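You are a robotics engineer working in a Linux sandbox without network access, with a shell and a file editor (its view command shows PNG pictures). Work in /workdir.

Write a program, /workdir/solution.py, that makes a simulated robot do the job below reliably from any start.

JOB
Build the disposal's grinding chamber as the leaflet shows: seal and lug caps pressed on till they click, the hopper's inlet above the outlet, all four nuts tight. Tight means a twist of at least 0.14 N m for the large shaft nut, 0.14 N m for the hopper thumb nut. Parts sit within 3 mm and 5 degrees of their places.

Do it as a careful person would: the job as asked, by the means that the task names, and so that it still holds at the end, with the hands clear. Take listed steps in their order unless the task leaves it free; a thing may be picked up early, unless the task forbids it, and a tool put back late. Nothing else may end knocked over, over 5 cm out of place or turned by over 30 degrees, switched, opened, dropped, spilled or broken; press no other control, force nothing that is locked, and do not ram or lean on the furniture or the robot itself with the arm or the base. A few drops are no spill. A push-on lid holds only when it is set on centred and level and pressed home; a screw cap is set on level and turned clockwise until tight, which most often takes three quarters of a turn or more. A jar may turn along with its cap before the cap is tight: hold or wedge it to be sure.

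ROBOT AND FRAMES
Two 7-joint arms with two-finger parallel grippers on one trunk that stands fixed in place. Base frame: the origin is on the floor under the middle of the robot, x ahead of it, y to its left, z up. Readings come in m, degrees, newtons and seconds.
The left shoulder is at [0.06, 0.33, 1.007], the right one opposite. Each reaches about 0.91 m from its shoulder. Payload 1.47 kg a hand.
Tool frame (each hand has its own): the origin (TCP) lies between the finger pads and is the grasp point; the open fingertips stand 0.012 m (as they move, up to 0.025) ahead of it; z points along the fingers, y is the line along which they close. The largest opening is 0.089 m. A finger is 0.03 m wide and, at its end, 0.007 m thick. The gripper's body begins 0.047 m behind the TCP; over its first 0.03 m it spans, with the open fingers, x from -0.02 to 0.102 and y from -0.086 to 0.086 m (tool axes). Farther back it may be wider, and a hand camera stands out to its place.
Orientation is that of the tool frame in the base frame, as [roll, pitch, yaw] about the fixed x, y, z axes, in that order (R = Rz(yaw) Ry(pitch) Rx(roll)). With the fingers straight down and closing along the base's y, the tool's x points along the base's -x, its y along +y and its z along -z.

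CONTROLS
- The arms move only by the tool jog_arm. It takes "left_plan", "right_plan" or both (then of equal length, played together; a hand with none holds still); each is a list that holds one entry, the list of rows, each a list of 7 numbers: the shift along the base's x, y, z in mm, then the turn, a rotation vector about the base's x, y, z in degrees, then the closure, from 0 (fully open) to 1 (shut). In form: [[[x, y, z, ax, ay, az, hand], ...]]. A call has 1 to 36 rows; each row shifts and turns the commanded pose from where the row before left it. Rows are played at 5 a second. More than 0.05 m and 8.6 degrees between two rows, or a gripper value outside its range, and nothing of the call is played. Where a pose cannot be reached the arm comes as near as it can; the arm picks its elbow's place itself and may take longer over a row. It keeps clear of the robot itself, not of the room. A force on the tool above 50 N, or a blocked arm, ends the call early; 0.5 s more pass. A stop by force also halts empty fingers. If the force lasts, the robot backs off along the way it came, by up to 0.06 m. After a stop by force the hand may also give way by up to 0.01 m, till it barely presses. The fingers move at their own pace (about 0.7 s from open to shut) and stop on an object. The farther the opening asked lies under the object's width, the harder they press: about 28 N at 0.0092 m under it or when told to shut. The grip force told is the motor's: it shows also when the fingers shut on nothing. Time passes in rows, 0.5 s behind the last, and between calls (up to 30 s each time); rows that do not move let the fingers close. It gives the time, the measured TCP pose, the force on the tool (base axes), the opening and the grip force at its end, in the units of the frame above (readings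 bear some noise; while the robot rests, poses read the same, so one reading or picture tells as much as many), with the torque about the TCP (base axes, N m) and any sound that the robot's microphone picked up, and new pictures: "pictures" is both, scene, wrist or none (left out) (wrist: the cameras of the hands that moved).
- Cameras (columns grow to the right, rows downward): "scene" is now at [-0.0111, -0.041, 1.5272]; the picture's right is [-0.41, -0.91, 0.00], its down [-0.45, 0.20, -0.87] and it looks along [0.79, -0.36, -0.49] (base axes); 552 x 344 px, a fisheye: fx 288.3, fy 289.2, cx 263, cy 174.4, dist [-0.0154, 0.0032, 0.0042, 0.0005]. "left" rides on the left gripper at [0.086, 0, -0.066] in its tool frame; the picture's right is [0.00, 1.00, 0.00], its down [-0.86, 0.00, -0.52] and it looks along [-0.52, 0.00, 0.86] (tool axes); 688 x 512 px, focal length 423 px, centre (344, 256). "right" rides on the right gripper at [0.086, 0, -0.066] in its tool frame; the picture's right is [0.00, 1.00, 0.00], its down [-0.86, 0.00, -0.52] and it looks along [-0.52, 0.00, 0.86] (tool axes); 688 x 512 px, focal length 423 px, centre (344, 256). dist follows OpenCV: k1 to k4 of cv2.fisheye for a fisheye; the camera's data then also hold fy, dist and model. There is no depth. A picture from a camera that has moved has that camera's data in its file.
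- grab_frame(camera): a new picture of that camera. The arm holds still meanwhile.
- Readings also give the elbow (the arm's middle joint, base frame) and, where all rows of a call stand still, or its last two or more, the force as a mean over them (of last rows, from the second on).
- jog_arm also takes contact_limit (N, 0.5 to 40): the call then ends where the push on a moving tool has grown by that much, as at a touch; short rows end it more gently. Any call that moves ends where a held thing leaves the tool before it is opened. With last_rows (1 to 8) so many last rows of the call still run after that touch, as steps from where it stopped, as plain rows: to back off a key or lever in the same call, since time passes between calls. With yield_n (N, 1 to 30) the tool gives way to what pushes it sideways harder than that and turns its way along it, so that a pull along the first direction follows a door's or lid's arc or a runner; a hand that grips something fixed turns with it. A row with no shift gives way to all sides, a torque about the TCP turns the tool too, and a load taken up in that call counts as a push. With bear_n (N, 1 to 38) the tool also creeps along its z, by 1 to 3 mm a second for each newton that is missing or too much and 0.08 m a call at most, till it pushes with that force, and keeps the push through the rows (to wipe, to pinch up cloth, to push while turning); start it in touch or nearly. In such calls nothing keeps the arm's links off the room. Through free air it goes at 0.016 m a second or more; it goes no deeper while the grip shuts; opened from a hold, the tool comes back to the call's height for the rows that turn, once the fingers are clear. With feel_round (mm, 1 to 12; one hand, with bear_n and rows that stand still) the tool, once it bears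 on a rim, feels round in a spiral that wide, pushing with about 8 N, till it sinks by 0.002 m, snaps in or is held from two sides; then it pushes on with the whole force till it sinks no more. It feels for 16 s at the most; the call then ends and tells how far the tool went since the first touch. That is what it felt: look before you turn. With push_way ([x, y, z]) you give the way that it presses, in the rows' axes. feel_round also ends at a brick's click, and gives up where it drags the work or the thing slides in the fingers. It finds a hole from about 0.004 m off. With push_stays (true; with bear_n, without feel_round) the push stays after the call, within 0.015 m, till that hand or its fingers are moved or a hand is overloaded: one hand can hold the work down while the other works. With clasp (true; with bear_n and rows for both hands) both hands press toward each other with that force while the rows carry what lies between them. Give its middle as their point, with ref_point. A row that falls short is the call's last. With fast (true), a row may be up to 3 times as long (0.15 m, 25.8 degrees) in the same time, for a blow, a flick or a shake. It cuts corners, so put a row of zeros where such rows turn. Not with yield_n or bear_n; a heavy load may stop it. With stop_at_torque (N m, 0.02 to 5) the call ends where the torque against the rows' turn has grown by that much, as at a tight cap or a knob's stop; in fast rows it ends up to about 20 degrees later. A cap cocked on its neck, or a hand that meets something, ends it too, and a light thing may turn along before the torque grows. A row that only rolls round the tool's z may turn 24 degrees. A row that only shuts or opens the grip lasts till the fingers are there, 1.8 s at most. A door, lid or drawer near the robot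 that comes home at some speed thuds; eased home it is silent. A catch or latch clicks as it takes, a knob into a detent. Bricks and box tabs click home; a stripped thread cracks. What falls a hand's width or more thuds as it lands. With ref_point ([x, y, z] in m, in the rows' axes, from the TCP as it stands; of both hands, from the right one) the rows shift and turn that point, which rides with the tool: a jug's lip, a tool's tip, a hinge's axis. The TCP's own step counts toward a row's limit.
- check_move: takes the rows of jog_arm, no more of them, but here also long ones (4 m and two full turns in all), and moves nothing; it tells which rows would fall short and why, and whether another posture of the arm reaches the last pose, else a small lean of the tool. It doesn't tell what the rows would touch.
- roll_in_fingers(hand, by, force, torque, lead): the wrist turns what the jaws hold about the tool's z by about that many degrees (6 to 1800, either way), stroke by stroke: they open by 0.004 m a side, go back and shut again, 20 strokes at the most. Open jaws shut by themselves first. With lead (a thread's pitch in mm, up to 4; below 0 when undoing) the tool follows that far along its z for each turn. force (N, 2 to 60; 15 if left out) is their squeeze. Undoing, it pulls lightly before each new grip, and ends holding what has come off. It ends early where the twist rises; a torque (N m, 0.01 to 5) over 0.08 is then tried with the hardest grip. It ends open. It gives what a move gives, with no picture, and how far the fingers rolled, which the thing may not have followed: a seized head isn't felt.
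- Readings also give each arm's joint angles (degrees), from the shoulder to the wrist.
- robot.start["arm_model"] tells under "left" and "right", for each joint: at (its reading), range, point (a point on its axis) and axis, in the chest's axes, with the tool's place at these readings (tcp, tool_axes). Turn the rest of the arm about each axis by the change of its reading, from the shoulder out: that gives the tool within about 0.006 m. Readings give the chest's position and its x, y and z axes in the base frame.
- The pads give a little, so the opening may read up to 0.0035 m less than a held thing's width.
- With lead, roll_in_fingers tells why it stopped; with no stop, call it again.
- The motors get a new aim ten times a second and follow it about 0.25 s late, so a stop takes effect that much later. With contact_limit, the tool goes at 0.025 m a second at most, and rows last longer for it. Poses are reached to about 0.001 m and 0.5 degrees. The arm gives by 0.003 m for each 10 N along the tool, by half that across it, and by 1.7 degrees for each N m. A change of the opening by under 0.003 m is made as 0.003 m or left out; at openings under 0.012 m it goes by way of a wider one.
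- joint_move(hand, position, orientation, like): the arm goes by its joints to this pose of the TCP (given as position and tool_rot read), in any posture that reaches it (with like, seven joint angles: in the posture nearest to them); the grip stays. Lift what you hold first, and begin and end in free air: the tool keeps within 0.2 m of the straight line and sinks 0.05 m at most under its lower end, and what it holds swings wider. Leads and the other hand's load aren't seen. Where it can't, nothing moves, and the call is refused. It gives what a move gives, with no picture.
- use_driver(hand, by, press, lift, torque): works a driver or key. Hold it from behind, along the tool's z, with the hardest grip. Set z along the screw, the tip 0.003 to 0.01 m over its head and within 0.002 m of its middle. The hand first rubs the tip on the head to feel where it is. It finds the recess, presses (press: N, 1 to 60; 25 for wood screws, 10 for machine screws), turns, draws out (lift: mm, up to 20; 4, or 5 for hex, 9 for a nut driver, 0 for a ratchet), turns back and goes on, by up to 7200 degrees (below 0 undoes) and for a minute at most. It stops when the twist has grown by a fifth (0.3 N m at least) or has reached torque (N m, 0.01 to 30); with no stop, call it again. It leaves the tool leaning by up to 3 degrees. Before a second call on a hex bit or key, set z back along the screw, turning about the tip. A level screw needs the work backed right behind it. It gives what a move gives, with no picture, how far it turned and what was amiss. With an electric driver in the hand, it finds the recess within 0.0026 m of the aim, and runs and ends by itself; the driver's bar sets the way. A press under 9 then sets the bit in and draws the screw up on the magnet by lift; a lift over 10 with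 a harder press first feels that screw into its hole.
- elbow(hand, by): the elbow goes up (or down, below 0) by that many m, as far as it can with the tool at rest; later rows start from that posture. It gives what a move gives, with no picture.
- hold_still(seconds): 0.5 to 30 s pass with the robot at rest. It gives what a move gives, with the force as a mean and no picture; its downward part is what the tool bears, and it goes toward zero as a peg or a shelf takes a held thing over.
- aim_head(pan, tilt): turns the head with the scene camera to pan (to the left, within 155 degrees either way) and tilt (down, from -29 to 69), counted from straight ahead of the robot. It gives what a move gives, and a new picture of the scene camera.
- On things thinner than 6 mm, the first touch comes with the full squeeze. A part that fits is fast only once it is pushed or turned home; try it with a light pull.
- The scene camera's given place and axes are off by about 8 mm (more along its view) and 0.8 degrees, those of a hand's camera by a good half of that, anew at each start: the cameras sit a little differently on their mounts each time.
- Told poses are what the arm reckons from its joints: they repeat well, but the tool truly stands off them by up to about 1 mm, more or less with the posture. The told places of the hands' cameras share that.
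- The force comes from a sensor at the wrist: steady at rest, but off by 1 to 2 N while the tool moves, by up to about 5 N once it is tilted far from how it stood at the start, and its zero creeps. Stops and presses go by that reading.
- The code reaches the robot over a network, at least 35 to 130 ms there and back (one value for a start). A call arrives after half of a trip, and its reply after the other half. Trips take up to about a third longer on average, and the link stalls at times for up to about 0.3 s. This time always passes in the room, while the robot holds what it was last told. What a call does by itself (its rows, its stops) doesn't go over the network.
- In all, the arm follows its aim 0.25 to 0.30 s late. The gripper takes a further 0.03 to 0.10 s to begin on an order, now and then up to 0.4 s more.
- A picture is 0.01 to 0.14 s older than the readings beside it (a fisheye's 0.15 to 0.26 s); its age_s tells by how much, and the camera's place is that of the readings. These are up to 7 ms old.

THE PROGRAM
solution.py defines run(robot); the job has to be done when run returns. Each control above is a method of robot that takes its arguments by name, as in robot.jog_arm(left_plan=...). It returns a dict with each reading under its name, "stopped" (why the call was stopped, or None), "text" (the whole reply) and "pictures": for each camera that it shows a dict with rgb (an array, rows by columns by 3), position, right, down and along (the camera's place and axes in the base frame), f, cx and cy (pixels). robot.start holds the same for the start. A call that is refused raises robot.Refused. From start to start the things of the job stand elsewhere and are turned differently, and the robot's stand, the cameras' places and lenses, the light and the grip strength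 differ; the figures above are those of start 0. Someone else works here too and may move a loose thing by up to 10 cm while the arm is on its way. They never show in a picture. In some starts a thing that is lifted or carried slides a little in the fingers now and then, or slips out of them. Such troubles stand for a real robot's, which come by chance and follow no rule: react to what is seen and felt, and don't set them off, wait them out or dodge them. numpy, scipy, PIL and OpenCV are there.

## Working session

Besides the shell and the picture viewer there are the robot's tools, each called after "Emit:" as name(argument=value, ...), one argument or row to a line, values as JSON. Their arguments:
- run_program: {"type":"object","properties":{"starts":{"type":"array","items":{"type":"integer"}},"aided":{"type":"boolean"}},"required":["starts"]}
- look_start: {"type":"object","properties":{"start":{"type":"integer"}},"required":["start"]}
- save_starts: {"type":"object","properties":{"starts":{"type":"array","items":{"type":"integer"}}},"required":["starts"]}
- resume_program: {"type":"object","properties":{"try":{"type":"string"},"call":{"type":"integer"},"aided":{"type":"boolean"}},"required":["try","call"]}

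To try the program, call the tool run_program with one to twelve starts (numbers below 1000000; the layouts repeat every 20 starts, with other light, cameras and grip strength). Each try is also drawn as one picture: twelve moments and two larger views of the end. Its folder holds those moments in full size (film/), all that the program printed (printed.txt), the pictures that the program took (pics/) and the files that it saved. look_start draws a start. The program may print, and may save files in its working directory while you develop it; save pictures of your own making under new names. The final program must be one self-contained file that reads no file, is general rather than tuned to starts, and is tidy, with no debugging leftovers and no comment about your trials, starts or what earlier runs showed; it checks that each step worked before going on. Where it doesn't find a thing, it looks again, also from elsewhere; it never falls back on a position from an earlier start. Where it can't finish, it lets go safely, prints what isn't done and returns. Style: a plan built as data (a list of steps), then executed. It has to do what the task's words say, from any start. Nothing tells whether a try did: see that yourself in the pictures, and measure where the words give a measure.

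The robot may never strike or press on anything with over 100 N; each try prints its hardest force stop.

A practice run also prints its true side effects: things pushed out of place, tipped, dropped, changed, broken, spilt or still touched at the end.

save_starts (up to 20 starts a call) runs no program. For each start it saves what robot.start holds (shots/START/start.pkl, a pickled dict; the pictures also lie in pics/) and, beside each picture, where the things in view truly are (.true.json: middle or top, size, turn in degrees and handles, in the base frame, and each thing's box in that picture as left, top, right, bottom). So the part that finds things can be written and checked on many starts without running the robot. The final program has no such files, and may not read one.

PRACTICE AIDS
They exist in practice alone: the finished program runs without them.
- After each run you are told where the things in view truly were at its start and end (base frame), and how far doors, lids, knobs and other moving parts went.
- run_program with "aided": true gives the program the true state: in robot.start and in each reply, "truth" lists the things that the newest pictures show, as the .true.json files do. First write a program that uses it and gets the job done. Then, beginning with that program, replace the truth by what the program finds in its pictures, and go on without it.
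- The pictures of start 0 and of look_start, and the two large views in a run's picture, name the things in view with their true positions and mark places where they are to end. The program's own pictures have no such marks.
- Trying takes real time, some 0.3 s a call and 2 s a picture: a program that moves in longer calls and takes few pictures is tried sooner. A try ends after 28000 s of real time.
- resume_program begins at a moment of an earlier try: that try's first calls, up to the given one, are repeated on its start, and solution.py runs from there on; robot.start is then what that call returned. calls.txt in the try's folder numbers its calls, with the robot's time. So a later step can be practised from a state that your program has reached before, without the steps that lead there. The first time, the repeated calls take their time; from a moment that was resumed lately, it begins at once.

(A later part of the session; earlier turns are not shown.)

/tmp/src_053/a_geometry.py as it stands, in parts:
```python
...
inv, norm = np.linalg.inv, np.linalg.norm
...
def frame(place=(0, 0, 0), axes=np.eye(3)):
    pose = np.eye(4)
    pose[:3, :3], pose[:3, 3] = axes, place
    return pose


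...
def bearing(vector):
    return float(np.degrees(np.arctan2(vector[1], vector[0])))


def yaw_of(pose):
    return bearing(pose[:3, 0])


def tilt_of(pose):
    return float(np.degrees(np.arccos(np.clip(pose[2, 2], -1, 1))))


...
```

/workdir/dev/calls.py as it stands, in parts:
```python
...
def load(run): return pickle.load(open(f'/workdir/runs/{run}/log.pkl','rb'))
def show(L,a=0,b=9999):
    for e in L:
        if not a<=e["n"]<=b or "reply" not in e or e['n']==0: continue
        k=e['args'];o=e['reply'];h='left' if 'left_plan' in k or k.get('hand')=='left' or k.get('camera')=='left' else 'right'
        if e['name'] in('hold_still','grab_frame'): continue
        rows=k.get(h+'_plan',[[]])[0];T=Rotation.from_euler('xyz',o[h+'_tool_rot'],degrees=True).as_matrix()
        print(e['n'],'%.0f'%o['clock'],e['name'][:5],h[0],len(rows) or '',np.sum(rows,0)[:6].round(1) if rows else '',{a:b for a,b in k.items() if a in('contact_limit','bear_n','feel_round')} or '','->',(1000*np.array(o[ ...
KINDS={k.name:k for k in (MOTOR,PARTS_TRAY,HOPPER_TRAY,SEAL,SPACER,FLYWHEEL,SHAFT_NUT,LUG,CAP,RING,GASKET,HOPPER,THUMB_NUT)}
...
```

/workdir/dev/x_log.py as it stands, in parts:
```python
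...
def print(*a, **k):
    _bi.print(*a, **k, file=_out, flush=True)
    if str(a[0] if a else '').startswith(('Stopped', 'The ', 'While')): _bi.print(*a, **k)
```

```bash
cd /workdir/dev; tail -14 ../runs/053_start202/out.txt | cut -c1-200; python3 - <<'E'
from calls import *
for run in ('053_start202','053_start204'):
    L=load(run);print(run)
    for e in L:
        s=(e.get('reply') or {}).get('stopped') or ''
        if 'blocked' in s or '50' in s or 'force' in s:
            show(L,e['n']-1,e['n']+1);o=e['reply'];print('    ',o['right_joint angles'],o['right_elbow'],s[:250])
E
grep -h "lean r\|lean l" ../runs/053*/out.txt
```

```text
  FELT [ 0.2 -0.2  4.9] [-0.3 -0.2 -0.2]
..........[-0.4 M-0.11 F1]{16 16 20 20 16 15 13 10 2 4 16 27 } stroke 64
  track motor [-0.1 -0.2  0.1] -0.1 0.82
  CONFIRM  [-0.2 -0.4  0.4] 0.0  0.88
#19@658 RETURN [89.1 39.7 -0. ] -91.7
   lean right 61 0 33 1.0
While pushing the motor back to its place: stopped in row 9 (right hand): the arm was blocked (forearm on something outside); the commanded pose is now the measured one.
While pushing the motor back to its place: stopped in row 4 (right hand): the arm was blocked (forearm on something outside); the commanded pose is now the measured one.
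  search 0 0 0 0 [ 2.  1. -0.] 0.88
RETURN [84.4 37.2  0. ] -92.0
   lean right 61 0 36 1.0
  search 0 0 0 0 [-1.  0.  0.] 0.88
  back [-0.7  0.3  0. ] -93.7
#20@688 The grinding chamber is built.
053_start202
125 220 jog_a r 2 [-0.1  1.4 -6.2 -0.3 -0.   0. ]  -> [583.7 -33.7 940.8] az13 w33.6 F [ 0.2  0.  -0.4] M0.00 
126 227 jog_a r 32 [ -0.1  -0.7 -56.    0.1  -0.    0. ] {'contact_limit': 4.0} -> [584.  -33.8 889.6] az13 w35.6 F [ 0.3 -0.1  0.4] M0.00 stopped in row 32 (right hand): the force on the tool changed by as much as was asked; the commanded pose now 
127 228 jog_a r 1 [0. 0. 0. 0. 0. 0.]  -> [584.  -33.8 889.5] az13 w44.0 F [ 0.2  0.  -0.2] M0.00 
     [52.7, 32.4, -29.5, 89.9, 17.2, 62.1, 5.8] [0.1992, -0.1898, 1.23] stopped in row 32 (right hand): the force on the tool changed by as much as was asked; the commanded pose now lies on the row's line, as far along as the tool got
129 230 jog_a r 1 [0. 0. 0. 0. 0. 0.]  -> [584.  -34.2 902.7] az13 w21.3 F [-0.1 -0.1 -0.2] M-0.01 
130 234 jog_a r 27 [  0.   0. -40.   0.   0.   0.] {'contact_limit': 30} -> [584.5 -34.1 895.8] az13 w20.7 F [-0.1 -1.   2.3] M0.02 stopped in row 18 (right hand): the force on the tool changed by as much as was asked; the commanded pose now  heard: snap
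131 236 jog_a r 3 [-0.5 -0.1  6.9  0.  -0.2  0.2]  -> [583.3 -33.9 902.1] az13 w21.3 F [ 0.3  0.1 -0.1] M0.00 
     [52.1, 32.1, -29.0, 89.1, 16.6, 63.1, 6.2] [0.1999, -0.1919, 1.2311] stopped in row 18 (right hand): the force on the tool changed by as much as was asked; the commanded pose now lies on the row's line, as far along as the tool got
159 269 jog_a r 2 [ 0.6  0.5 -4.2 -0.1 -0.1  0. ]  -> [585.2 -33.7 940.6] az13 w24.9 F [ 0.1  0.1 -0.4] M-0.01 
160 274 jog_a r 26 [ -0.4  -0.7 -46.3  -0.1  -0.1   0. ] {'contact_limit': 4.0} -> [584.9 -34.2 905.8] az13 w24.9 F [-0.1  0.  -0.2] M0.00 stopped in row 22 (right hand): the force on the tool changed by as much as was asked; the commanded pose now 
161 276 jog_a r 7 [  0.    0.  -11.5   0.    0.    0. ] {'contact_limit': 6} -> [584.9 -33.9 897.6] az13 w24.9 F [-1.4 -1.1  5.1] M0.00 
     [52.8, 31.8, -30.0, 88.1, 16.8, 64.6, 5.9] [0.1979, -0.192, 1.232] stopped in row 22 (right hand): the force on the tool changed by as much as was asked; the commanded pose now lies on the row's line, as far along as the tool got
189 313 jog_a r 1 [-0.5  0.4 -3.8  0.1 -0.2  0.4]  -> [582.9 -33.  946.5] az-61 w27.2 F [ 0.  -0.1 -2.7] M0.00 
190 318 jog_a r 21 [  0.2  -0.1 -37.2  -0.    0.2  -0.1] {'contact_limit': 4.0} -> [582.8 -32.9 913. ] az-61 w27.2 F [ 0.1  0.1 -1.8] M-0.01 stopped in row 21 (right hand): the force on the tool changed by as much as was asked; the commanded pose now 
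191 319 jog_a r 1 [0. 0. 0. 0. 0. 0.]  -> [582.9 -32.8 913.2] az-61 w33.9 F [0.2 0.  0.1] M-0.01 
     [55.9, 31.7, -31.6, 87.8, 11.9, 64.9, 84.4] [0.1899, -0.1869, 1.2329] stopped in row 21 (right hand): the force on the tool changed by as much as was asked; the commanded pose now lies on the row's line, as far along as the tool got
218 352 jog_a r 2 [ 0.1 -0.1 -4.8 -0.5  0.4 -0.4]  -> [584.  -34.4 943.3] az74 w24.9 F [ 0.1  0.  -0.6] M0.00 
219 353 jog_a r 9 [ -0.3  -0.2 -15.9   0.   -0.    0.1] {'contact_limit': 4.0} -> [583.9 -34.1 938. ] az74 w24.9 F [0.3 0.1 0.1] M0.00 stopped in row 4 (right hand): the force on the tool changed by as much as was asked; the commanded pose now l
220 355 jog_a r 7 [   0.     0.    -0.9    0.     0.  -114. ]  -> [583.8 -34.8 937.6] az-40 w24.9 F [-0.6 -2.5 -0.3] M0.02 
     [52.8, 30.3, -30.6, 84.9, 16.0, 69.4, -54.4] [0.194, -0.1971, 1.237] stopped in row 4 (right hand): the force on the tool changed by as much as was asked; the commanded pose now lies on the row's line, as far along as the tool got
318 546 jog_a r 2 [ 0.1  0.5 -5.  -0.  -0.  -0.3]  -> [583.8  -3.1 930.1] az90 w14.8 F [ 0.1 -0.2 -0.3] M0.01 
319 548 jog_a r 7 [  0.4  -0.7 -11.4  -0.   -0.   -0.3] {'contact_limit': 4.0} -> [584.9  -3.7 922.4] az89 w14.8 F [-0.1 -0.3  1. ] M0.00 stopped in row 7 (right hand): the force on the tool changed by as much as was asked; the commanded pose now l
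320 551 jog_a r 27 [  0.   0. -40.   0.   0.   0.] {'contact_limit': 16} -> [585.4  -3.6 920.8] az89 w14.8 F [ 0.1 -0.5  1.3] M0.00 stopped in row 11 (right hand): the force on the tool changed by as much as was asked; the commanded pose now  heard: snap
     [53.5, 34.3, -29.7, 81.3, 17.6, 68.9, -67.5] [0.2021, -0.182, 1.2229] stopped in row 7 (right hand): the force on the tool changed by as much as was asked; the commanded pose now lies on the row's line, as far along as the tool got
319 548 jog_a r 7 [  0.4  -0.7 -11.4  -0.   -0.   -0.3] {'contact_limit': 4.0} -> [584.9  -3.7 922.4] az89 w14.8 F [-0.1 -0.3  1. ] M0.00 stopped in row 7 (right hand): the force on the tool changed by as much as was asked; the commanded pose now l
320 551 jog_a r 27 [  0.   0. -40.   0.   0.   0.] {'contact_limit': 16} -> [585.4  -3.6 920.8] az89 w14.8 F [ 0.1 -0.5  1.3] M0.00 stopped in row 11 (right hand): the force on the tool changed by as much as was asked; the commanded pose now  heard: snap
321 552 jog_a r 1 [0. 0. 0. 0. 0. 0.]  -> [584.2  -3.4 919.8] az89 w22.4 F [ 0.2 -0.1 -0.1] M0.00 
     [53.4, 33.9, -29.3, 82.3, 17.4, 67.7, -67.4] [0.201, -0.1841, 1.2251] stopped in row 11 (right hand): the force on the tool changed by as much as was asked; the commanded pose now lies on the row's line, as far along as the tool got
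348 585 jog_a r 2 [-0.3 -0.4 -5.2  0.4 -0.1 -0.1]  -> [582.  -65.2 930. ] az88 w14.8 F [ 0.  -0.5 -0.2] M0.00 
349 587 jog_a r 7 [  0.6  -0.2 -11.7  -0.1  -0.1  -0.1] {'contact_limit': 4.0} -> [583.5 -65.6 924.5] az88 w14.8 F [-0.1 -0.5  1. ] M0.00 stopped in row 7 (right hand): the force on the tool changed by as much as was asked; the commanded pose now l
350 590 jog_a r 27 [  0.   0. -40.   0.   0.   0.] {'contact_limit': 16} -> [583.7 -66.  919.9] az88 w14.8 F [ 0.1 -0.8  2.4] M0.01 stopped in row 12 (right hand): the force on the tool changed by as much as was asked; the commanded pose now  heard: snap
     [50.5, 27.2, -29.6, 91.4, 14.7, 65.2, -70.0] [0.1912, -0.2121, 1.247] stopped in row 7 (right hand): the force on the tool changed by as much as was asked; the commanded pose now lies on the row's line, as far along as the tool got
349 587 jog_a r 7 [  0.6  -0.2 -11.7  -0.1  -0.1  -0.1] {'contact_limit': 4.0} -> [583.5 -65.6 924.5] az88 w14.8 F [-0.1 -0.5  1. ] M0.00 stopped in row 7 (right hand): the force on the tool changed by as much as was asked; the commanded pose now l
350 590 jog_a r 27 [  0.   0. -40.   0.   0.   0.] {'contact_limit': 16} -> [583.7 -66.  919.9] az88 w14.8 F [ 0.1 -0.8  2.4] M0.01 stopped in row 12 (right hand): the force on the tool changed by as much as was asked; the commanded pose now  heard: snap
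351 591 jog_a r 1 [0. 0. 0. 0. 0. 0.]  -> [582.6 -64.9 918.9] az88 w22.7 F [ 0.1 -0.3  0. ] M0.00 
     [50.2, 27.0, -29.1, 92.4, 14.7, 63.9, -70.1] [0.191, -0.2131, 1.2471] stopped in row 12 (right hand): the force on the tool changed by as much as was asked; the commanded pose now lies on the row's line, as far along as the tool got
407 674 jog_a r 2 [-0.6 -0.5 -4.8  0.4  0.2  0.1]  -> [619.  -71.9 964.4] az43 w5.9 F [ 0.1  0.  -2.9] M0.00 
408 681 jog_a r 32 [ -0.2  -0.3 -56.7   0.1  -0.2   0.1] {'contact_limit': 4.0} -> [619.  -71.6 910.8] az43 w5.9 F [ 0.2 -0.1 -2.4] M0.00 stopped in row 32 (right hand): the force on the tool changed by as much as was asked; the commanded pose now 
409 682 jog_a r 1 [0. 0. 0. 0. 0. 0.]  -> [618.8 -71.7 910.8] az43 w14.8 F [-0.1 -0.2 -0.3] M0.00 
     [46.4, 34.8, -29.8, 82.5, 18.8, 68.0, -29.5] [0.2199, -0.2, 1.2219] stopped in row 32 (right hand): the force on the tool changed by as much as was asked; the commanded pose now lies on the row's line, as far along as the tool got
443 725 jog_a l 2 [-0.3 -0.1 -5.2 -0.3  0.  -0. ]  -> [614.7  16.2 942.3] az-32 w10.9 F [ 0.2 -0.1 -0.3] M-0.02 
444 729 jog_a l 14 [  0.1  -0.3 -23.4  -0.3   0.   -0. ] {'contact_limit': 4.0} -> [614.7  16.6 922.1] az-32 w10.9 F [0.5 0.1 0.9] M-0.02 stopped in row 14 (left hand): the force on the tool changed by as much as was asked; the commanded pose now l
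445 730 jog_a l 1 [0. 0. 0. 0. 0. 0.]  -> [614.6  16.6 921.9] az-32 w18.8 F [0.2 0.2 0.3] M-0.02 
     [-33.7, -51.0, 18.4, 137.3, 14.4, 92.2, -21.1] [-0.0941, -0.2068, 1.2303] stopped in row 14 (left hand): the force on the tool changed by as much as was asked; the commanded pose now lies on the row's line, as far along as the tool got
476 765 jog_a l 2 [-0.2  0.3 -4.6  0.2  0.3  0.4]  -> [ 583.4  -33.5 1021. ] az-16 w82.0 F [ 0.1 -0.2 -3. ] M-0.02 
477 771 jog_a l 28 [ -0.7   0.6 -49.2  -0.3  -0.2  -0.1] {'contact_limit': 4.0} -> [582.9 -33.4 974.8] az-17 w82.0 F [ 0.1 -0.3 -2.4] M-0.02 stopped in row 28 (left hand): the force on the tool changed by as much as was asked; the commanded pose now l
478 772 jog_a l 1 [0. 0. 0. 0. 0. 0.]  -> [582.9 -32.4 975.1] az-17 w86.8 F [0.2 0.1 0. ] M-0.03 
     [-33.7, -50.9, 18.4, 137.3, 14.4, 92.1, -21.1] [-0.0941, -0.2078, 1.23] stopped in row 28 (left hand): the force on the tool changed by as much as was asked; the commanded pose now lies on the row's line, as far along as the tool got
513 819 jog_a r 2 [-0.5  1.3 -4.3 -0.3 -0.1  0.4]  -> [675.9 -37.2 920. ] az32 w21.3 F [-0.2 -0.4 -0.8] M0.00 
514 821 jog_a r 11 [  0.    0.3 -19.4   0.2  -0.2  -0.1] {'contact_limit': 4.0} -> [676.1 -36.8 909.7] az32 w21.3 F [ 0.  -0.6 -0.1] M0.00 stopped in row 7 (right hand): the force on the tool changed by as much as was asked; the commanded pose now l
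515 823 jog_a r 5 [  0.    0.   -0.7   0.    0.  -68. ]  -> [675.9 -37.5 909.7] az-36 w21.3 F [ 0.3 -0.5 -0.2] M0.03 
     [41.6, 53.5, -34.1, 52.5, 27.1, 80.7, -16.7] [0.2749, -0.1779, 1.1459] stopped in row 7 (right hand): the force on the tool changed by as much as was asked; the commanded pose now lies on the row's line, as far along as the tool got
566 982 jog_a r 2 [-0.4 -1.  -5.3  0.1  0.2 -0.2]  -> [540.   46.2 918.7] az156 w21.3 F [ 0.1 -0.3 -0.7] M0.01 
567 984 jog_a r 11 [  0.4   0.4 -19.1   0.1  -0.3  -0.2] {'contact_limit': 4.0} -> [540.6  46.4 908.8] az156 w21.3 F [-0.1 -0.9 -0.1] M0.01 stopped in row 7 (right hand): the force on the tool changed by as much as was asked; the commanded pose now l
568 986 jog_a r 6 [  0.    0.   -0.7   0.    0.  -72. ]  -> [539.9  45.9 908.5] az84 w21.3 F [-0.9 -0.9  2. ] M-0.02 
     [60.1, 33.5, -29.3, 84.7, 17.3, 66.6, -128.5] [0.1819, -0.1702, 1.226] stopped in row 7 (right hand): the force on the tool changed by as much as was asked; the commanded pose now lies on the row's line, as far along as the tool got
624 1152 jog_a r 2 [ 0.9 -0.  -5.3  0.   0.  -0.1]  -> [ 535.9 -112.9  917.9] az-85 w22.1 F [ 0.   0.  -0.9] M0.00 
625 1154 jog_a r 11 [ -0.3   0.2 -18.3   0.    0.   -0.1] {'contact_limit': 4.0} -> [ 536.5 -112.7  914.6] az-85 w22.1 F [-0.1 -0.7 -0.6] M0.00 stopped in row 5 (right hand): the force on the tool changed by as much as was asked; the commanded pose now l
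626 1156 jog_a r 9 [  0.   0. -15.   0.   0.   0.] {'contact_limit': 6} -> [ 536.4 -112.8  914.2] az-85 w22.1 F [ 0.1 -0.4 -1. ] M0.00 stopped in row 4 (right hand): the force on the tool changed by as much as was asked; the commanded pose now l
     [40.4, 13.7, -17.2, 109.4, 4.9, 57.7, 106.3] [0.1599, -0.265, 1.28] stopped in row 5 (right hand): the force on the tool changed by as much as was asked; the commanded pose now lies on the row's line, as far along as the tool got
625 1154 jog_a r 11 [ -0.3   0.2 -18.3   0.    0.   -0.1] {'contact_limit': 4.0} -> [ 536.5 -112.7  914.6] az-85 w22.1 F [-0.1 -0.7 -0.6] M0.00 stopped in row 5 (right hand): the force on the tool changed by as much as was asked; the commanded pose now l
626 1156 jog_a r 9 [  0.   0. -15.   0.   0.   0.] {'contact_limit': 6} -> [ 536.4 -112.8  914.2] az-85 w22.1 F [ 0.1 -0.4 -1. ] M0.00 stopped in row 4 (right hand): the force on the tool changed by as much as was asked; the commanded pose now l
627 1169 jog_a r 3 [0. 0. 0. 0. 0. 0.] {'bear_n': 8, 'feel_round': 3} -> [ 535.3 -113.3  907.5] az-84 w22.1 F [-0.3 -0.2 -0.2] M-0.01 stopped in row 3 (right hand): it sank and bears again, or is held from two sides; the commanded pose is now t
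     [40.3, 13.6, -17.1, 109.5, 4.9, 57.6, 106.3] [0.16, -0.266, 1.2799] stopped in row 4 (right hand): the force on the tool changed by as much as was asked; the commanded pose now lies on the row's line, as far along as the tool got
627 1169 jog_a r 3 [0. 0. 0. 0. 0. 0.] {'bear_n': 8, 'feel_round': 3} -> [ 535.3 -113.3  907.5] az-84 w22.1 F [-0.3 -0.2 -0.2] M-0.01 stopped in row 3 (right hand): it sank and bears again, or is held from two sides; the commanded pose is now t
628 1170 jog_a r 5 [ 0.   0.  -7.9  0.   0.   0. ] {'contact_limit': 4} -> [ 535.2 -113.3  907.5] az-84 w22.1 F [-0.1 -0.1 -0.4] M-0.01 stopped in row 3 (right hand): the force on the tool changed by as much as was asked; the commanded pose now l
629 1172 jog_a r 5 [  0.    0.   -0.7   0.    0.  -64. ]  -> [ 535.  -112.8  907.3] az-148 w22.1 F [-0.4  2.2  1.8] M0.02 
     [39.6, 13.0, -16.3, 111.8, 4.9, 54.7, 105.0] [0.158, -0.268, 1.281] stopped in row 3 (right hand): the force on the tool changed by as much as was asked; the commanded pose now lies on the row's line, as far along as the tool got
662 1308 jog_a r 11 [  -8.2   -5.4 -237.6   -0.1    0.2    0. ]  -> [450.2 -93.9 807.5] az24 w0.0 F [-0.4 -0.5 -0.3] M0.03 
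663 1311 jog_a r 18 [64.  28.6  0.1 -0.  -0.1 -0. ] {'contact_limit': 4.0} -> [500.4 -72.5 807.2] az24 w0.0 F [-0.7 -0.9  0. ] M0.04 stopped in row 16 (right hand): the force on the tool changed by as much as was asked; the commanded pose now 
664 1312 jog_a r 11 [98.2 43.8  4.   0.   0.   0. ]  -> [502.  -70.  806.9] az24 w0.0 F [ 0.  -0.1 -0.5] M0.01 stopped in row 4 (right hand): the force on the tool passed its limit at 50 N (the readings are from after the
     [37.2, 14.7, -4.5, 141.9, -168.3, 37.7, 176.1] [0.162, -0.2578, 1.2772] stopped in row 16 (right hand): the force on the tool changed by as much as was asked; the commanded pose now lies on the row's line, as far along as the tool got
663 1311 jog_a r 18 [64.  28.6  0.1 -0.  -0.1 -0. ] {'contact_limit': 4.0} -> [500.4 -72.5 807.2] az24 w0.0 F [-0.7 -0.9  0. ] M0.04 stopped in row 16 (right hand): the force on the tool changed by as much as was asked; the commanded pose now 
< truncated lines 89-117 >
... ] {'contact_limit': 6} -> [633.6 -87.5 896.9] az12 w25.7 F [-1.1 -0.4  3.2] M0.00 
     [44.9, 36.0, -31.2, 79.1, 19.2, 70.3, 0.1] [0.2269, -0.2021, 1.218] stopped in row 13 (right hand): the force on the tool changed by as much as was asked; the commanded pose now lies on the row's line, as far along as the tool got
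207 359 jog_a r 3 [ 0.  -0.6 -9.9 -0.1  0.   1.5] {'contact_limit': 4.0} -> [ 817.1 -438.7  795. ] az-7 w37.0 F [-0.1 -0.1 -0.4] M0.01 
208 362 jog_a r 9 [  0.3   0.6 -17.8   0.4  -0.    0.4] {'contact_limit': 4.0} -> [ 817.1 -437.8  779.6] az-6 w37.0 F [-0.7  0.1  0.2] M-0.02 stopped in row 9 (right hand): the force on the tool changed by as much as was asked; the commanded pose now l
209 362 jog_a r 1 [0. 0. 1. 0. 0. 0.]  -> [ 817.2 -437.9  780.8] az-6 w37.0 F [-0.1 -0.1 -0.6] M0.00 
     [5.8, 68.5, -30.4, 50.9, 35.1, 52.4, -15.2] [0.35, -0.3271, 1.0719] stopped in row 9 (right hand): the force on the tool changed by as much as was asked; the commanded pose now lies on the row's line, as far along as the tool got
222 379 jog_a r 2 [-0.6  0.6 -4.4 -0.2 -0.4  0.1]  -> [628.6 -88.6 954. ] az15 w28.1 F [-0.1 -0.1 -3.2] M0.01 
223 384 jog_a r 21 [ -0.    0.  -36.6  -0.1   0.   -0.3] {'contact_limit': 4.0} -> [629.2 -88.4 921.2] az15 w28.1 F [-0.3  0.  -2.8] M0.00 stopped in row 21 (right hand): the force on the tool changed by as much as was asked; the commanded pose now 
224 386 jog_a r 1 [0. 0. 0. 0. 0. 0.]  -> [628.6 -88.6 921.1] az15 w34.3 F [ 0.   0.1 -0.4] M0.00 
     [53.8, 24.3, -34.0, 102.3, 14.8, 43.0, -0.4] [0.1781, -0.2179, 1.256] stopped in row 21 (right hand): the force on the tool changed by as much as was asked; the commanded pose now lies on the row's line, as far along as the tool got
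251 418 jog_a r 2 [ 1.   1.2 -5.1 -0.1  0.1  0.1]  -> [634.2 -88.3 940.4] az68 w25.1 F [-0.2  0.  -0.9] M0.00 
252 420 jog_a r 9 [ -0.3   0.2 -15.7  -0.1   0.1   0.1] {'contact_limit': 4.0} -> [634.1 -87.7 935.6] az68 w25.1 F [-0.5  0.2 -0.2] M0.01 stopped in row 5 (right hand): the force on the tool changed by as much as was asked; the commanded pose now l
253 422 jog_a r 7 [   0.     0.    -0.9    0.     0.  -114. ]  -> [634.1 -88.1 935.3] az-46 w24.8 F [-0.1  0.   0.2] M-0.02 
     [44.3, 35.3, -30.5, 77.8, 17.9, 71.8, -54.9] [0.226, -0.205, 1.22] stopped in row 5 (right hand): the force on the tool changed by as much as was asked; the commanded pose now lies on the row's line, as far along as the tool got
296 547 jog_a r 8 [  -0.2    0.2 -173.7   -0.2    0.    -0.1]  -> [ 681.1 -272.1  810.9] az-7 w16.8 F [ 0.  -0.1 -0.2] M0.00 
297 552 jog_a r 23 [ -0.2  -0.2 -44.    0.3  -0.   -0.1] {'contact_limit': 4.0} -> [ 681.  -272.4  770. ] az-7 w16.8 F [ 0.1  0.  -0.1] M0.00 stopped in row 23 (right hand): the force on the tool changed by as much as was asked; the commanded pose now 
298 553 jog_a r 1 [0. 0. 0. 0. 0. 0.]  -> [ 680.9 -272.4  770. ] az-7 w24.8 F [-0.2  0.  -0.2] M0.00 
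     [28.0, 47.9, -29.5, 86.8, 26.8, 52.7, -3.2] [0.2911, -0.2362, 1.17] stopped in row 23 (right hand): the force on the tool changed by as much as was asked; the commanded pose now lies on the row's line, as far along as the tool got
339 620 jog_a r 1 [ 0.5  0.7 -3.9  0.1 -0.1 -0.7]  -> [ 641.4 -118.3  929.6] az101 w16.8 F [-0.1  0.  -0.4] M0.01 
340 624 jog_a r 13 [ -0.8  -0.4 -21.8   0.1  -0.   -0.2] {'contact_limit': 4.0} -> [ 640.2 -118.5  910.6] az101 w16.8 F [-0.1  0.3  0.3] M0.01 stopped in row 13 (right hand): the force on the tool changed by as much as was asked; the commanded pose now 
341 625 jog_a r 1 [0. 0. 0. 0. 0. 0.]  -> [ 640.1 -118.6  910.5] az101 w24.8 F [ 0.   0.1 -0.3] M0.01 
     [41.6, 34.8, -29.3, 82.5, 17.7, 67.3, -91.5] [0.2299, -0.2131, 1.2221] stopped in row 13 (right hand): the force on the tool changed by as much as was asked; the commanded pose now lies on the row's line, as far along as the tool got
397 700 jog_a r 2 [-1.2  1.1 -5.  -1.8 -0.5 -0.2]  -> [ 640.1 -119.7  927.6] az-79 w14.9 F [ 0.   0.1 -0.2] M0.01 
398 702 jog_a r 6 [  0.4   1.2 -10.7  -0.1   0.    0.4] {'contact_limit': 4.0} -> [ 641.5 -117.5  920. ] az-79 w14.9 F [-0.2  0.2  1. ] M0.01 stopped in row 6 (right hand): the force on the tool changed by as much as was asked; the commanded pose now l
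399 705 jog_a r 27 [  0.   0. -40.   0.   0.   0.] {'contact_limit': 16} -> [ 641.5 -117.3  918.5] az-79 w14.9 F [-0.2  1.   1.9] M0.00 stopped in row 11 (right hand): the force on the tool changed by as much as was asked; the commanded pose now  heard: snap
     [45.9, 36.3, -35.1, 80.7, 19.1, 69.5, 88.3] [0.2259, -0.2021, 1.218] stopped in row 6 (right hand): the force on the tool changed by as much as was asked; the commanded pose now lies on the row's line, as far along as the tool got
398 702 jog_a r 6 [  0.4   1.2 -10.7  -0.1   0.    0.4] {'contact_limit': 4.0} -> [ 641.5 -117.5  920. ] az-79 w14.9 F [-0.2  0.2  1. ] M0.01 stopped in row 6 (right hand): the force on the tool changed by as much as was asked; the commanded pose now l
399 705 jog_a r 27 [  0.   0. -40.   0.   0.   0.] {'contact_limit': 16} -> [ 641.5 -117.3  918.5] az-79 w14.9 F [-0.2  1.   1.9] M0.00 stopped in row 11 (right hand): the force on the tool changed by as much as was asked; the commanded pose now  heard: snap
400 706 jog_a r 1 [0. 0. 0. 0. 0. 0.]  -> [ 640.5 -118.   917.6] az-79 w22.4 F [ 0.   0.1 -0.3] M0.01 
     [46.1, 35.6, -34.9, 82.0, 19.1, 68.0, 88.1] [0.224, -0.203, 1.22] stopped in row 11 (right hand): the force on the tool changed by as much as was asked; the commanded pose now lies on the row's line, as far along as the tool got
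427 740 jog_a r 2 [-0.6  0.7 -4.6 -0.7 -0.3 -0.4]  -> [626.3 -58.6 928.6] az-75 w14.9 F [ 0.3  0.3 -0.1] M0.02 
428 743 jog_a r 7 [  0.4  -0.1 -11.4  -0.1  -0.3  -0.4] {'contact_limit': 4.0} -> [627.5 -57.8 920.2] az-76 w14.9 F [-0.2  0.5  1. ] M0.01 stopped in row 7 (right hand): the force on the tool changed by as much as was asked; the commanded pose now l
429 746 jog_a r 27 [  0.   0. -40.   0.   0.   0.] {'contact_limit': 16} -> [627.6 -58.  918.6] az-75 w14.9 F [0.  1.4 1.4] M0.02 stopped in row 11 (right hand): the force on the tool changed by as much as was asked; the commanded pose now  heard: snap
     [48.3, 37.5, -32.2, 77.7, 19.1, 70.1, 90.6] [0.223, -0.1889, 1.212] stopped in row 7 (right hand): the force on the tool changed by as much as was asked; the commanded pose now lies on the row's line, as far along as the tool got
428 743 jog_a r 7 [  0.4  -0.1 -11.4  -0.1  -0.3  -0.4] {'contact_limit': 4.0} -> [627.5 -57.8 920.2] az-76 w14.9 F [-0.2  0.5  1. ] M0.01 stopped in row 7 (right hand): the force on the tool changed by as much as was asked; the commanded pose now l
429 746 jog_a r 27 [  0.   0. -40.   0.   0.   0.] {'contact_limit': 16} -> [627.6 -58.  918.6] az-75 w14.9 F [0.  1.4 1.4] M0.02 stopped in row 11 (right hand): the force on the tool changed by as much as was asked; the commanded pose now  heard: snap
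430 746 jog_a r 1 [0. 0. 0. 0. 0. 0.]  -> [626.7 -58.8 917.5] az-75 w22.4 F [ 0.1  0.  -0.2] M0.01 
     [48.4, 37.3, -32.0, 78.3, 19.0, 69.4, 90.6] [0.222, -0.189, 1.2131] stopped in row 11 (right hand): the force on the tool changed by as much as was asked; the commanded pose now lies on the row's line, as far along as the tool got
460 785 jog_a r 2 [ 0.5 -0.2 -4.8  0.2 -0.2 -0.3]  -> [ 603.2 -128.6  967. ] az-33 w5.9 F [ 0.1  0.  -2.6] M0.02 
461 792 jog_a r 32 [  0.2   0.1 -56.8   0.2  -0.2  -0.3] {'contact_limit': 4.0} -> [ 603.9 -128.3  912.9] az-33 w5.9 F [ 0.1  0.2 -2.4] M0.00 stopped in row 32 (right hand): the force on the tool changed by as much as was asked; the commanded pose now 
462 793 jog_a r 1 [0. 0. 0. 0. 0. 0.]  -> [ 604.  -128.2  913. ] az-33 w14.9 F [-0.2  0.  -0.3] M0.02 
     [51.9, 22.6, -32.9, 102.8, 5.2, 51.8, 52.1] [0.177, -0.227, 1.2609] stopped in row 32 (right hand): the force on the tool changed by as much as was asked; the commanded pose now lies on the row's line, as far along as the tool got
496 836 jog_a l 2 [ 0.6 -0.2 -5.4  0.4  0.2 -0.2]  -> [ 582.5 -113.5  942.7] az-64 w10.9 F [-0.4 -0.7  0.9] M0.00 
497 839 jog_a l 13 [ -0.    0.2 -23.3  -0.2  -0.2   0.4] {'contact_limit': 4.0} -> [ 582.8 -113.8  921.9] az-63 w10.9 F [-1.  -0.7  1.7] M0.01 stopped in row 13 (left hand): the force on the tool changed by as much as was asked; the commanded pose now l
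498 840 jog_a l 1 [0. 0. 0. 0. 0. 0.]  -> [ 582.8 -113.8  921.7] az-63 w18.8 F [-1.1 -0.6  1. ] M0.01 
     [-33.5, -51.1, 18.5, 137.7, 14.3, 91.7, -21.1] [-0.0951, -0.207, 1.23] stopped in row 13 (left hand): the force on the tool changed by as much as was asked; the commanded pose now lies on the row's line, as far along as the tool got
522 879 jog_a l 8 [   0.4   -0.4 -166.4   -0.     0.1   -0.2]  -> [660.6 237.5 897.5] az-4 w81.8 F [-0.9 -0.8 -1.5] M0.03 
523 884 jog_a l 22 [ -1.5  -0.4 -43.4  -0.1   0.1   0.3] {'contact_limit': 4.0} -> [657.9 236.8 857.6] az-3 w81.8 F [-1.6 -0.5 -0.9] M0.03 stopped in row 22 (left hand): the force on the tool changed by as much as was asked; the commanded pose now l
524 885 jog_a l 1 [0. 0. 0. 0. 0. 0.]  -> [657.9 236.8 857.7] az-3 w86.8 F [-1.  -0.9  0.5] M0.03 
     [-33.5, -51.1, 18.5, 137.7, 14.2, 91.7, -21.0] [-0.0948, -0.2078, 1.2301] stopped in row 22 (left hand): the force on the tool changed by as much as was asked; the commanded pose now lies on the row's line, as far along as the tool got
553 924 jog_a l 2 [-0.8 -1.8 -5.2  0.2 -0.1  0.3]  -> [ 632.4  -86.4 1022.3] az-33 w81.8 F [-1.1 -1.  -2. ] M0.06 
554 931 jog_a l 28 [  0.1  -0.6 -48.9  -0.2  -0.   -0.3] {'contact_limit': 4.0} -> [632.6 -86.8 976.9] az-33 w81.8 F [-0.7 -0.7 -0.9] M0.06 stopped in row 28 (left hand): the force on the tool changed by as much as was asked; the commanded pose now l
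555 932 jog_a l 1 [0. 0. 0. 0. 0. 0.]  -> [632.6 -86.8 977. ] az-33 w86.8 F [-0.6 -1.   0.6] M0.05 
     [-33.4, -51.1, 18.5, 137.7, 14.2, 91.7, -21.0] [-0.0948, -0.2078, 1.2301] stopped in row 28 (left hand): the force on the tool changed by as much as was asked; the commanded pose now lies on the row's line, as far along as the tool got
590 983 jog_a r 2 [-0.4  0.  -5.3 -0.1 -0.1  0.1]  -> [ 543.2 -107.4  917.9] az-177 w21.5 F [-0.1  0.1 -0.5] M0.01 
591 985 jog_a r 11 [  0.5   0.1 -18.6  -0.   -0.2   0.1] {'contact_limit': 4.0} -> [ 543.4 -107.   908.3] az-177 w21.5 F [ 0.5  0.3 -0.2] M0.01 stopped in row 8 (right hand): the force on the tool changed by as much as was asked; the commanded pose now l
592 986 jog_a r 4 [  0.    0.   -0.6   0.    0.  -28. ]  -> [ 543.5 -106.6  908.2] az155 w21.5 F [ 0.7  2.5 -0.7] M0.00 
     [48.0, 16.1, -25.2, 108.4, 7.6, 56.6, -163.1] [0.1609, -0.251, 1.275] stopped in row 8 (right hand): the force on the tool changed by as much as was asked; the commanded pose now lies on the row's line, as far along as the tool got
656 1251 jog_a r 2 [-0.7  0.9 -5.7 -0.  -0.1 -0.2]  -> [ 694.7 -156.1  917.6] az-14 w21.5 F [ 0.2  0.4 -0.5] M0.01 
657 1254 jog_a r 11 [  0.6   0.3 -18.7   0.    0.   -0.2] {'contact_limit': 4.0} -> [ 695.2 -156.3  908. ] az-14 w21.5 F [-0.2 -0.3 -0.2] M0.00 stopped in row 8 (right hand): the force on the tool changed by as much as was asked; the commanded pose now l
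658 1255 jog_a r 5 [  0.    0.   -0.7   0.    0.  -68. ]  -> [ 695.3 -156.   907.8] az-82 w21.5 F [ 0.  -0.5  2. ] M-0.01 
     [34.8, 45.6, -32.7, 66.6, 23.8, 74.1, 18.1] [0.273, -0.216, 1.1801] stopped in row 8 (right hand): the force on the tool changed by as much as was asked; the commanded pose now lies on the row's line, as far along as the tool got
713 1413 jog_a r 2 [-0.2  1.2 -4.8 -0.2  0.   0. ]  -> [661.7   0.3 918.3] az107 w21.1 F [ 0.3  0.4 -0.4] M0.00 
714 1415 jog_a r 11 [  0.   -0.  -19.8  -0.1   0.1   0. ] {'contact_limit': 4.0} -> [661.9   0.3 907.6] az107 w21.1 F [ 0.5 -0.1 -0.1] M0.03 stopped in row 7 (right hand): the force on the tool changed by as much as was asked; the commanded pose now l
715 1417 jog_a r 5 [  0.    0.   -0.7   0.    0.  -68. ]  -> [662.7  -0.1 907.2] az39 w21.1 F [ 3.2  0.6 -0.8] M0.02 
     [43.2, 54.0, -31.3, 51.2, 25.3, 80.2, -87.9] [0.2708, -0.1698, 1.1432] stopped in row 7 (right hand): the force on the tool changed by as much as was asked; the commanded pose now lies on the row's line, as far along as the tool got
741 1544 jog_a r 11 [   0.3   -0.  -237.3    0.1    0.     0.1]  -> [ 493.8 -129.4  805.2] az17 w0.0 F [ 0.1  0.1 -0.6] M0.02 
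742 1548 jog_a r 18 [67.2 19.8  0.6  0.1  0.   0. ] {'contact_limit': 4.0} -> [ 546.1 -114.2  805. ] az16 w0.0 F [-0.4 -0.6 -0.5] M0.05 stopped in row 16 (right hand): the force on the tool changed by as much as was asked; the commanded pose now 
743 1550 jog_a r 6 [49.9 14.6  4.   0.   0.   0. ]  -> [ 548.5 -113.2  805.1] az16 w0.0 F [ 0.4 -0.2 -0.8] M0.06 stopped in row 4 (right hand): the force on the tool passed its limit at 50 N (the readings are from after the
     [21.6, 17.9, 4.6, 137.7, -165.1, 37.5, 171.8] [0.1891, -0.2749, 1.2699] stopped in row 16 (right hand): the force on the tool changed by as much as was asked; the commanded pose now lies on the row's line, as far along as the tool got
742 1548 jog_a r 18 [67.2 19.8  0.6  0.1  0.   0. ] {'contact_limit': 4.0} -> [ 546.1 -114.2  805. ] az16 w0.0 F [-0.4 -0.6 -0.5] M0.05 stopped in row 16 (right hand): the force on the tool changed by as much as was asked; the commanded pose now 
743 1550 jog_a r 6 [49.9 14.6  4.   0.   0.   0. ]  -> [ 548.5 -113.2  805.1] az16 w0.0 F [ 0.4 -0.2 -0.8] M0.06 stopped in row 4 (right hand): the force on the tool passed its limit at 50 N (the readings are from after the
744 1551 jog_a r 4 [-28.8  -8.4   0.    0.    0.    0. ]  -> [ 519.1 -122.4  804.1] az16 w0.0 F [ 0.1 -0.6 -0.5] M0.10 
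     [21.0, 18.2, 5.0, 137.0, -165.4, 36.8, 171.7] [0.19, -0.2749, 1.269] stopped in row 4 (right hand): the force on the tool passed its limit at 50 N (the readings are from after the stop); the commanded pose is now the measured one
752 1592 jog_a r 11 [  -0.2    0.4 -237.5   -0.1    0.1   -0. ]  -> [ 496.9 -125.2  804. ] az15 w0.0 F [-0.1 -0.4 -0.4] M0.07 
753 1596 jog_a r 18 [67.4 18.3  0.4 -0.1  0.1 -0. ] {'contact_limit': 4.0} -> [ 548.8 -111.3  803.6] az16 w0.0 F [ 0.1 -0.4 -0.3] M0.07 stopped in row 16 (right hand): the force on the tool changed by as much as was asked; the commanded pose now 
754 1598 jog_a r 5 [46.3 12.8  4.   0.   0.   0. ]  -> [585.  -98.9 803.7] az17 w0.0 F [-16.6  -4.3  -0.1] M0.11 
     [22.5, 18.7, 4.2, 136.7, -162.6, 37.2, 169.9] [0.1909, -0.2719, 1.2679] stopped in row 16 (right hand): the force on the tool changed by as much as was asked; the commanded pose now lies on the row's line, as far along as the tool got
   lean right 55 0 48 18.0
   lean right 61 0 33 1.0
   lean right 61 0 36 1.0
   lean right 63 10 34 11.0
   lean right 61 0 41 1.0
   lean right 61 0 38 1.0
   lean right 61 0 30 1.0
   lean right 73 10 44 11.0
   lean right 57 0 43 17.0
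   lean right 61 0 35 1.0
```

View /workdir/runs/053_start202/film.png

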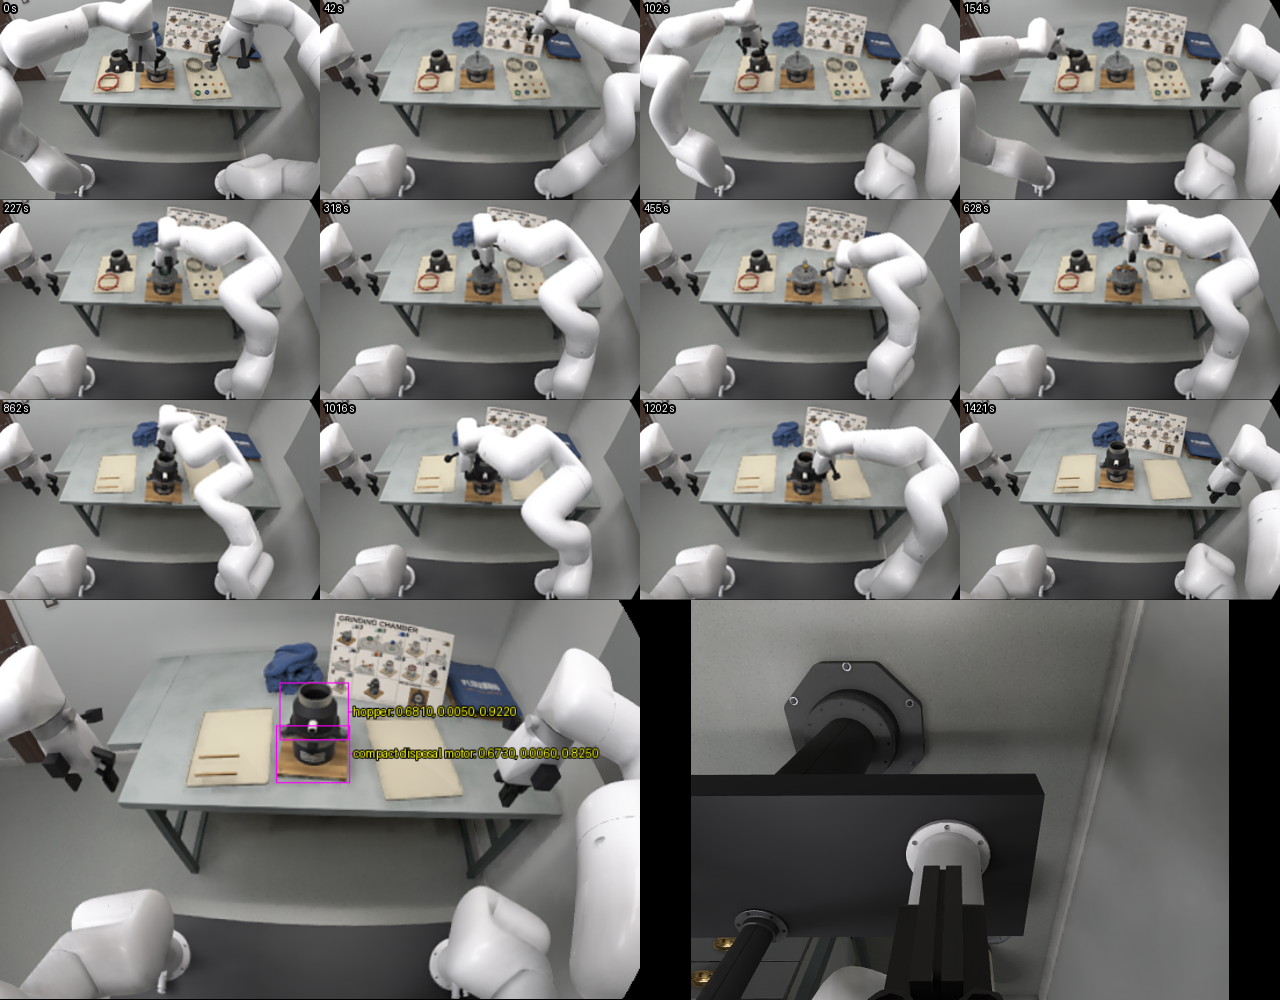

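```bash
cd /workdir/dev; cat > t28.py <<'E'
from calls import *
for run in sorted(glob.glob('/workdir/runs/0[345]*')):
    try: L=load(run.split('/')[-1])
    except Exception: continue
    st=[e for e in L if e['name']=='step' and e['step']==19]
    if not st: continue
    E=[e for e in L if e['n']>st[0]['n'] and 'reply' in e and e['name']=='jog_arm']
    for a,b in zip(E,E[1:]):
        h='left' if 'left_plan' in a['args'] else 'right';r=a['args'][h+'_plan'][0]
        if a['args'].get('contact_limit')==4 and abs(r[0][2])<.5 and len(r)>10:
            o=b['reply'];T=Rotation.from_euler('xyz',o[h+'_tool_rot'],degrees=True).as_matrix()
            print(run[-12:],b['n'],h[0],np.round(a['reply'][h+'_joint angles']).astype(int),'lean',round(180-tilt_of(frame((0,0,0),T))),'z',round(1000*o[h+'_position'][2]),'F',round(norm(o[h+'_force'])),'went',round(1000*norm(np.subtract(o[h+'_position'],a['reply'][h+'_position']))),'myaw',round(yaw_of(st[0]['saved']['things'][0][1])),'az',round(bearing(T[:,2])),(o['stopped'] or '')[28:70])
E
python3 t28.py; python3 calls.py 053_start202 659 690 | cut -c1-205
```

```text
/035_start60 665 l [ 60  42  -4  98 -86  47 130] lean 59 z 808 F 10 went 0 myaw -99 az 5 
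/035_start62 658 l [ 61  34  -3 111 -80  56 140] lean 59 z 806 F 10 went 0 myaw -92 az 18 
/035_start63 624 r [-108  -52  132  149   -3  -66   41] lean 61 z 805 F 10 went 0 myaw -97 az 20 
/035_start64 716 r [-15  47  39 145   6 -65 -31] lean 61 z 805 F 11 went 0 myaw 102 az 24 
/035_start69 661 r [-112  -52  131  150   -5  -68   42] lean 61 z 807 F 11 went 0 myaw -79 az 16 
/035_start70 643 l [ 60  41  -3 100 -81  53 133] lean 59 z 805 F 9 went 1 myaw -98 az 13 
/035_start71 649 l [ 60  36  -4 108 -80  55 137] lean 59 z 807 F 7 went 0 myaw -108 az 18 
/036_start69 7 r [-111  -52  131  150   -4  -67   42] lean 60 z 807 F 16 went 115 myaw -79 az 16 
/037_start69 7 r [-111  -54  130  150   -5  -68   43] lean 60 z 806 F 15 went 115 myaw -79 az 16 
038_start104 719 r [-12  49  42 144  14 -69 -33] lean 61 z 807 F 18 went 43 myaw 102 az 20 
038_start109 699 r [  26   14   -3  143 -165   38  174] lean 60 z 807 F 20 went 109 myaw -82 az 13 
038_start112 698 r [  34   19  -14  135  167   33 -168] lean 58 z 806 F 20 went 42 myaw -11 az 26 
038_start113 662 l [ 57  33  -2 113 -89  51 139] lean 58 z 807 F 16 went 97 myaw 16 az 10 
038_start114 680 r [  -4   19   41  141 -138   43  149] lean 56 z 809 F 17 went 131 myaw -169 az 11 
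038_start115 633 r [  13   21   24  135 -130   45  151] lean 58 z 805 F 14 went 56 myaw 12 az 3 
038_start118 717 r [  -3   18   33  140 -132   44  150] lean 56 z 807 F 16 went 37 myaw -89 az -1 
043_start137 649 r [-86 -59 116 149 -11 -53  63] lean 56 z 809 F 16 went 90 myaw 85 az 16 
044_start120 648 r [   0   19   31  138 -131   43  150] lean 56 z 808 F 17 went 36 myaw -97 az -1 
044_start122 643 l [ 53  30   3 119 -90  54 142] lean 58 z 807 F 17 went 91 myaw -92 az 12 
044_start129 663 l [ 60  45  -2  93 -80  52 128] lean 58 z 806 F 18 went 106 myaw -93 az 10 
051_start157 8 r [-12  45  32 148  -2 -68 -25] lean 62 z 806 F 16 went 88 myaw 87 az 26 
053_start200 639 r [  -8   19   37  138 -131   40  146] lean 54 z 809 F 18 went 35 myaw -97 az 0 
053_start202 664 r [  37   15   -4  142 -168   38  176] lean 61 z 807 F 1 went 3 myaw -92 az 24 ): the force on the tool passed its limit 
053_start202 682 r [  32   15    1  141 -167   38  174] lean 60 z 808 F 17 went 93 myaw -92 az 24 
053_start203 662 r [-10  49  40 148  10 -74 -31] lean 62 z 807 F 16 went 74 myaw -95 az 24 
053_start204 743 r [  22   18    5  138 -165   38  172] lean 61 z 805 F 1 went 3 myaw 102 az 17 ): the force on the tool passed its limit 
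053_start204 754 r [  22   19    4  137 -163   37  170] lean 60 z 804 F 17 went 38 myaw 102 az 16 
053_start209 779 r [ 18  37   6 150  10 -69  -3] lean 60 z 806 F 18 went 115 myaw -79 az 15 
053_start213 661 r [  28   22    7  145 -165   60  174] lean 73 z 803 F 16 went 102 myaw 14 az 22 
053_start214 890 r [  -1   18   38  141 -138   42  150] lean 56 z 808 F 17 went 131 myaw -170 az 11 
053_start217 664 r [  27   15    2  141 -168   38  174] lean 60 z 805 F 21 went 85 myaw 88 az 21 
659 1300 jog_a r 6 [  0.   0. 112.   0.   0.   0.]  -> [ 535.  -113.1 1045.5] az-121 w30.5 F [ 0.2 -0.1 -0.3] M-0.01 
660 1304 joint r    -> [ 458.3  -88.2 1045.3] az24 w30.5 F [-0.4 -0.4 -0.2] M0.01 
661 1305 jog_a r 1 [0. 0. 0. 0. 0. 0.]  -> [ 458.5  -88.4 1045.2] az24 w0.0 F [-0.6 -0.4 -0.2] M0.00 
662 1308 jog_a r 11 [  -8.2   -5.4 -237.6   -0.1    0.2    0. ]  -> [450.2 -93.9 807.5] az24 w0.0 F [-0.4 -0.5 -0.3] M0.03 
663 1311 jog_a r 18 [64.  28.6  0.1 -0.  -0.1 -0. ] {'contact_limit': 4.0} -> [500.4 -72.5 807.2] az24 w0.0 F [-0.7 -0.9  0. ] M0.04 stopped in row 16 (right hand): the force on the tool changed by as much
664 1312 jog_a r 11 [98.2 43.8  4.   0.   0.   0. ]  -> [502.  -70.  806.9] az24 w0.0 F [ 0.  -0.1 -0.5] M0.01 stopped in row 4 (right hand): the force on the tool passed its limit at 50 N (the readings ar
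665 1314 jog_a r 4 [-27.4 -12.2   0.    0.    0.    0. ]  -> [475.4 -83.7 806.5] az24 w0.0 F [ 0.  -0.5 -0.3] M0.05 
666 1315 jog_a r 4 [-27.4 -12.2   0.    0.    0.    0. ]  -> [447.4 -95.6 806.4] az24 w0.0 F [-0.1 -0.6 -0.2] M0.06 
667 1318 jog_a r 11 [-17.1 -10.4 238.5   0.    0.    0. ]  -> [434.6 -98.8 953.1] az25 w0.0 F [-0.3 -0.5 -0.5] M0.03 stopped in row 9 (right hand): the arm was blocked (forearm on something outside); the c
669 1320 jog_a r 1 [0. 0. 0. 0. 0. 0.]  -> [434.4 -98.6 953. ] az25 w8.1 F [ 0.  -0.3 -0.4] M0.03 
670 1323 jog_a r 24 [-8.5 -5.3 92.3  0.   0.   0. ] {'contact_limit': 9} -> [437.6 -89.  975. ] az26 w8.1 F [-0.3 -0.7 -0.3] M0.05 stopped in row 9 (right hand): the arm was blocked (forearm on something o
671 1325 jog_a r 4 [ 0.   0.  70.5  0.   0.   0. ]  -> [ 441.9  -74.7 1008.2] az27 w8.1 F [-0.1 -0.3 -0.2] M0.03 stopped in row 4 (right hand): the arm was blocked (forearm on something outside); the comma
673 1327 jog_a r 1 [0. 0. 0. 0. 0. 0.]  -> [ 441.7  -74.8 1007.9] az27 w16.0 F [ 0.  -0.5 -0.3] M0.05 
674 1330 jog_a r 10 [ 0.  0. 38.  0.  0.  0.] {'contact_limit': 9} -> [ 442.1  -74.6 1045.8] az27 w16.0 F [-0.1 -0.4 -0.2] M0.03 
675 1333 joint r    -> [ 544.8  -56.1 1095.7] az29 w16.0 F [ 0.3 -0.2 -0.2] M0.01 
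678 1364 joint r    -> [ 454.4  -90.7 1045.1] az24 w16.0 F [ 0.2 -0.4 -0.7] M0.05 
679 1365 jog_a r 1 [0. 0. 0. 0. 0. 0.]  -> [ 454.5  -90.8 1045.3] az24 w0.0 F [ 0.  -0.3 -0.5] M0.04 
680 1368 jog_a r 11 [   0.2    0.1 -238.     0.     0.1   -0.1]  -> [454.8 -90.6 807.5] az24 w0.0 F [ 0.  -0.5 -0.1] M0.05 
681 1372 jog_a r 18 [64.  28.2 -0.2  0.   0.1 -0.1] {'contact_limit': 4.0} -> [503.9 -69.  807.9] az24 w0.0 F [-1.2 -0.6 -0.4] M0.04 stopped in row 16 (right hand): the force on the tool changed by as much
682 1374 jog_a r 11 [93.5 41.2  4.   0.   0.   0. ]  -> [587.6 -29.5 808.2] az24 w0.0 F [-15.8  -6.9   1.5] M0.08 
683 1376 jog_a r 4 [-27.4 -12.1   0.    0.    0.    0. ]  -> [569.9 -40.4 812.6] az24 w0.0 F [-0.1 -0.4 -0.2] M0.04 
684 1377 jog_a r 4 [-27.4 -12.1   0.    0.    0.    0. ]  -> [542.1 -52.  811.9] az24 w0.0 F [-0.2 -0.3 -0.3] M0.02 
685 1380 jog_a r 11 [  0.    0.  232.6   0.    0.    0. ]  -> [ 542.   -51.9 1043.8] az24 w0.0 F [ 0.  -0.8 -0.5] M0.08 
686 1384 joint r    -> [ 631.5  -18.1 1095.6] az29 w0.0 F [ 0.1 -0.3 -0.3] M0.01 
689 1416 joint l    -> [ 299.8  410.4 1071. ] az-0 w86.8 F [ 0.1 -0.3  0.2] M-0.02 
690 1419 joint r    -> [ 398.5    7.6 1082.5] az60 w0.0 F [ 0.1 -0.2 -0.2] M0.00 
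```

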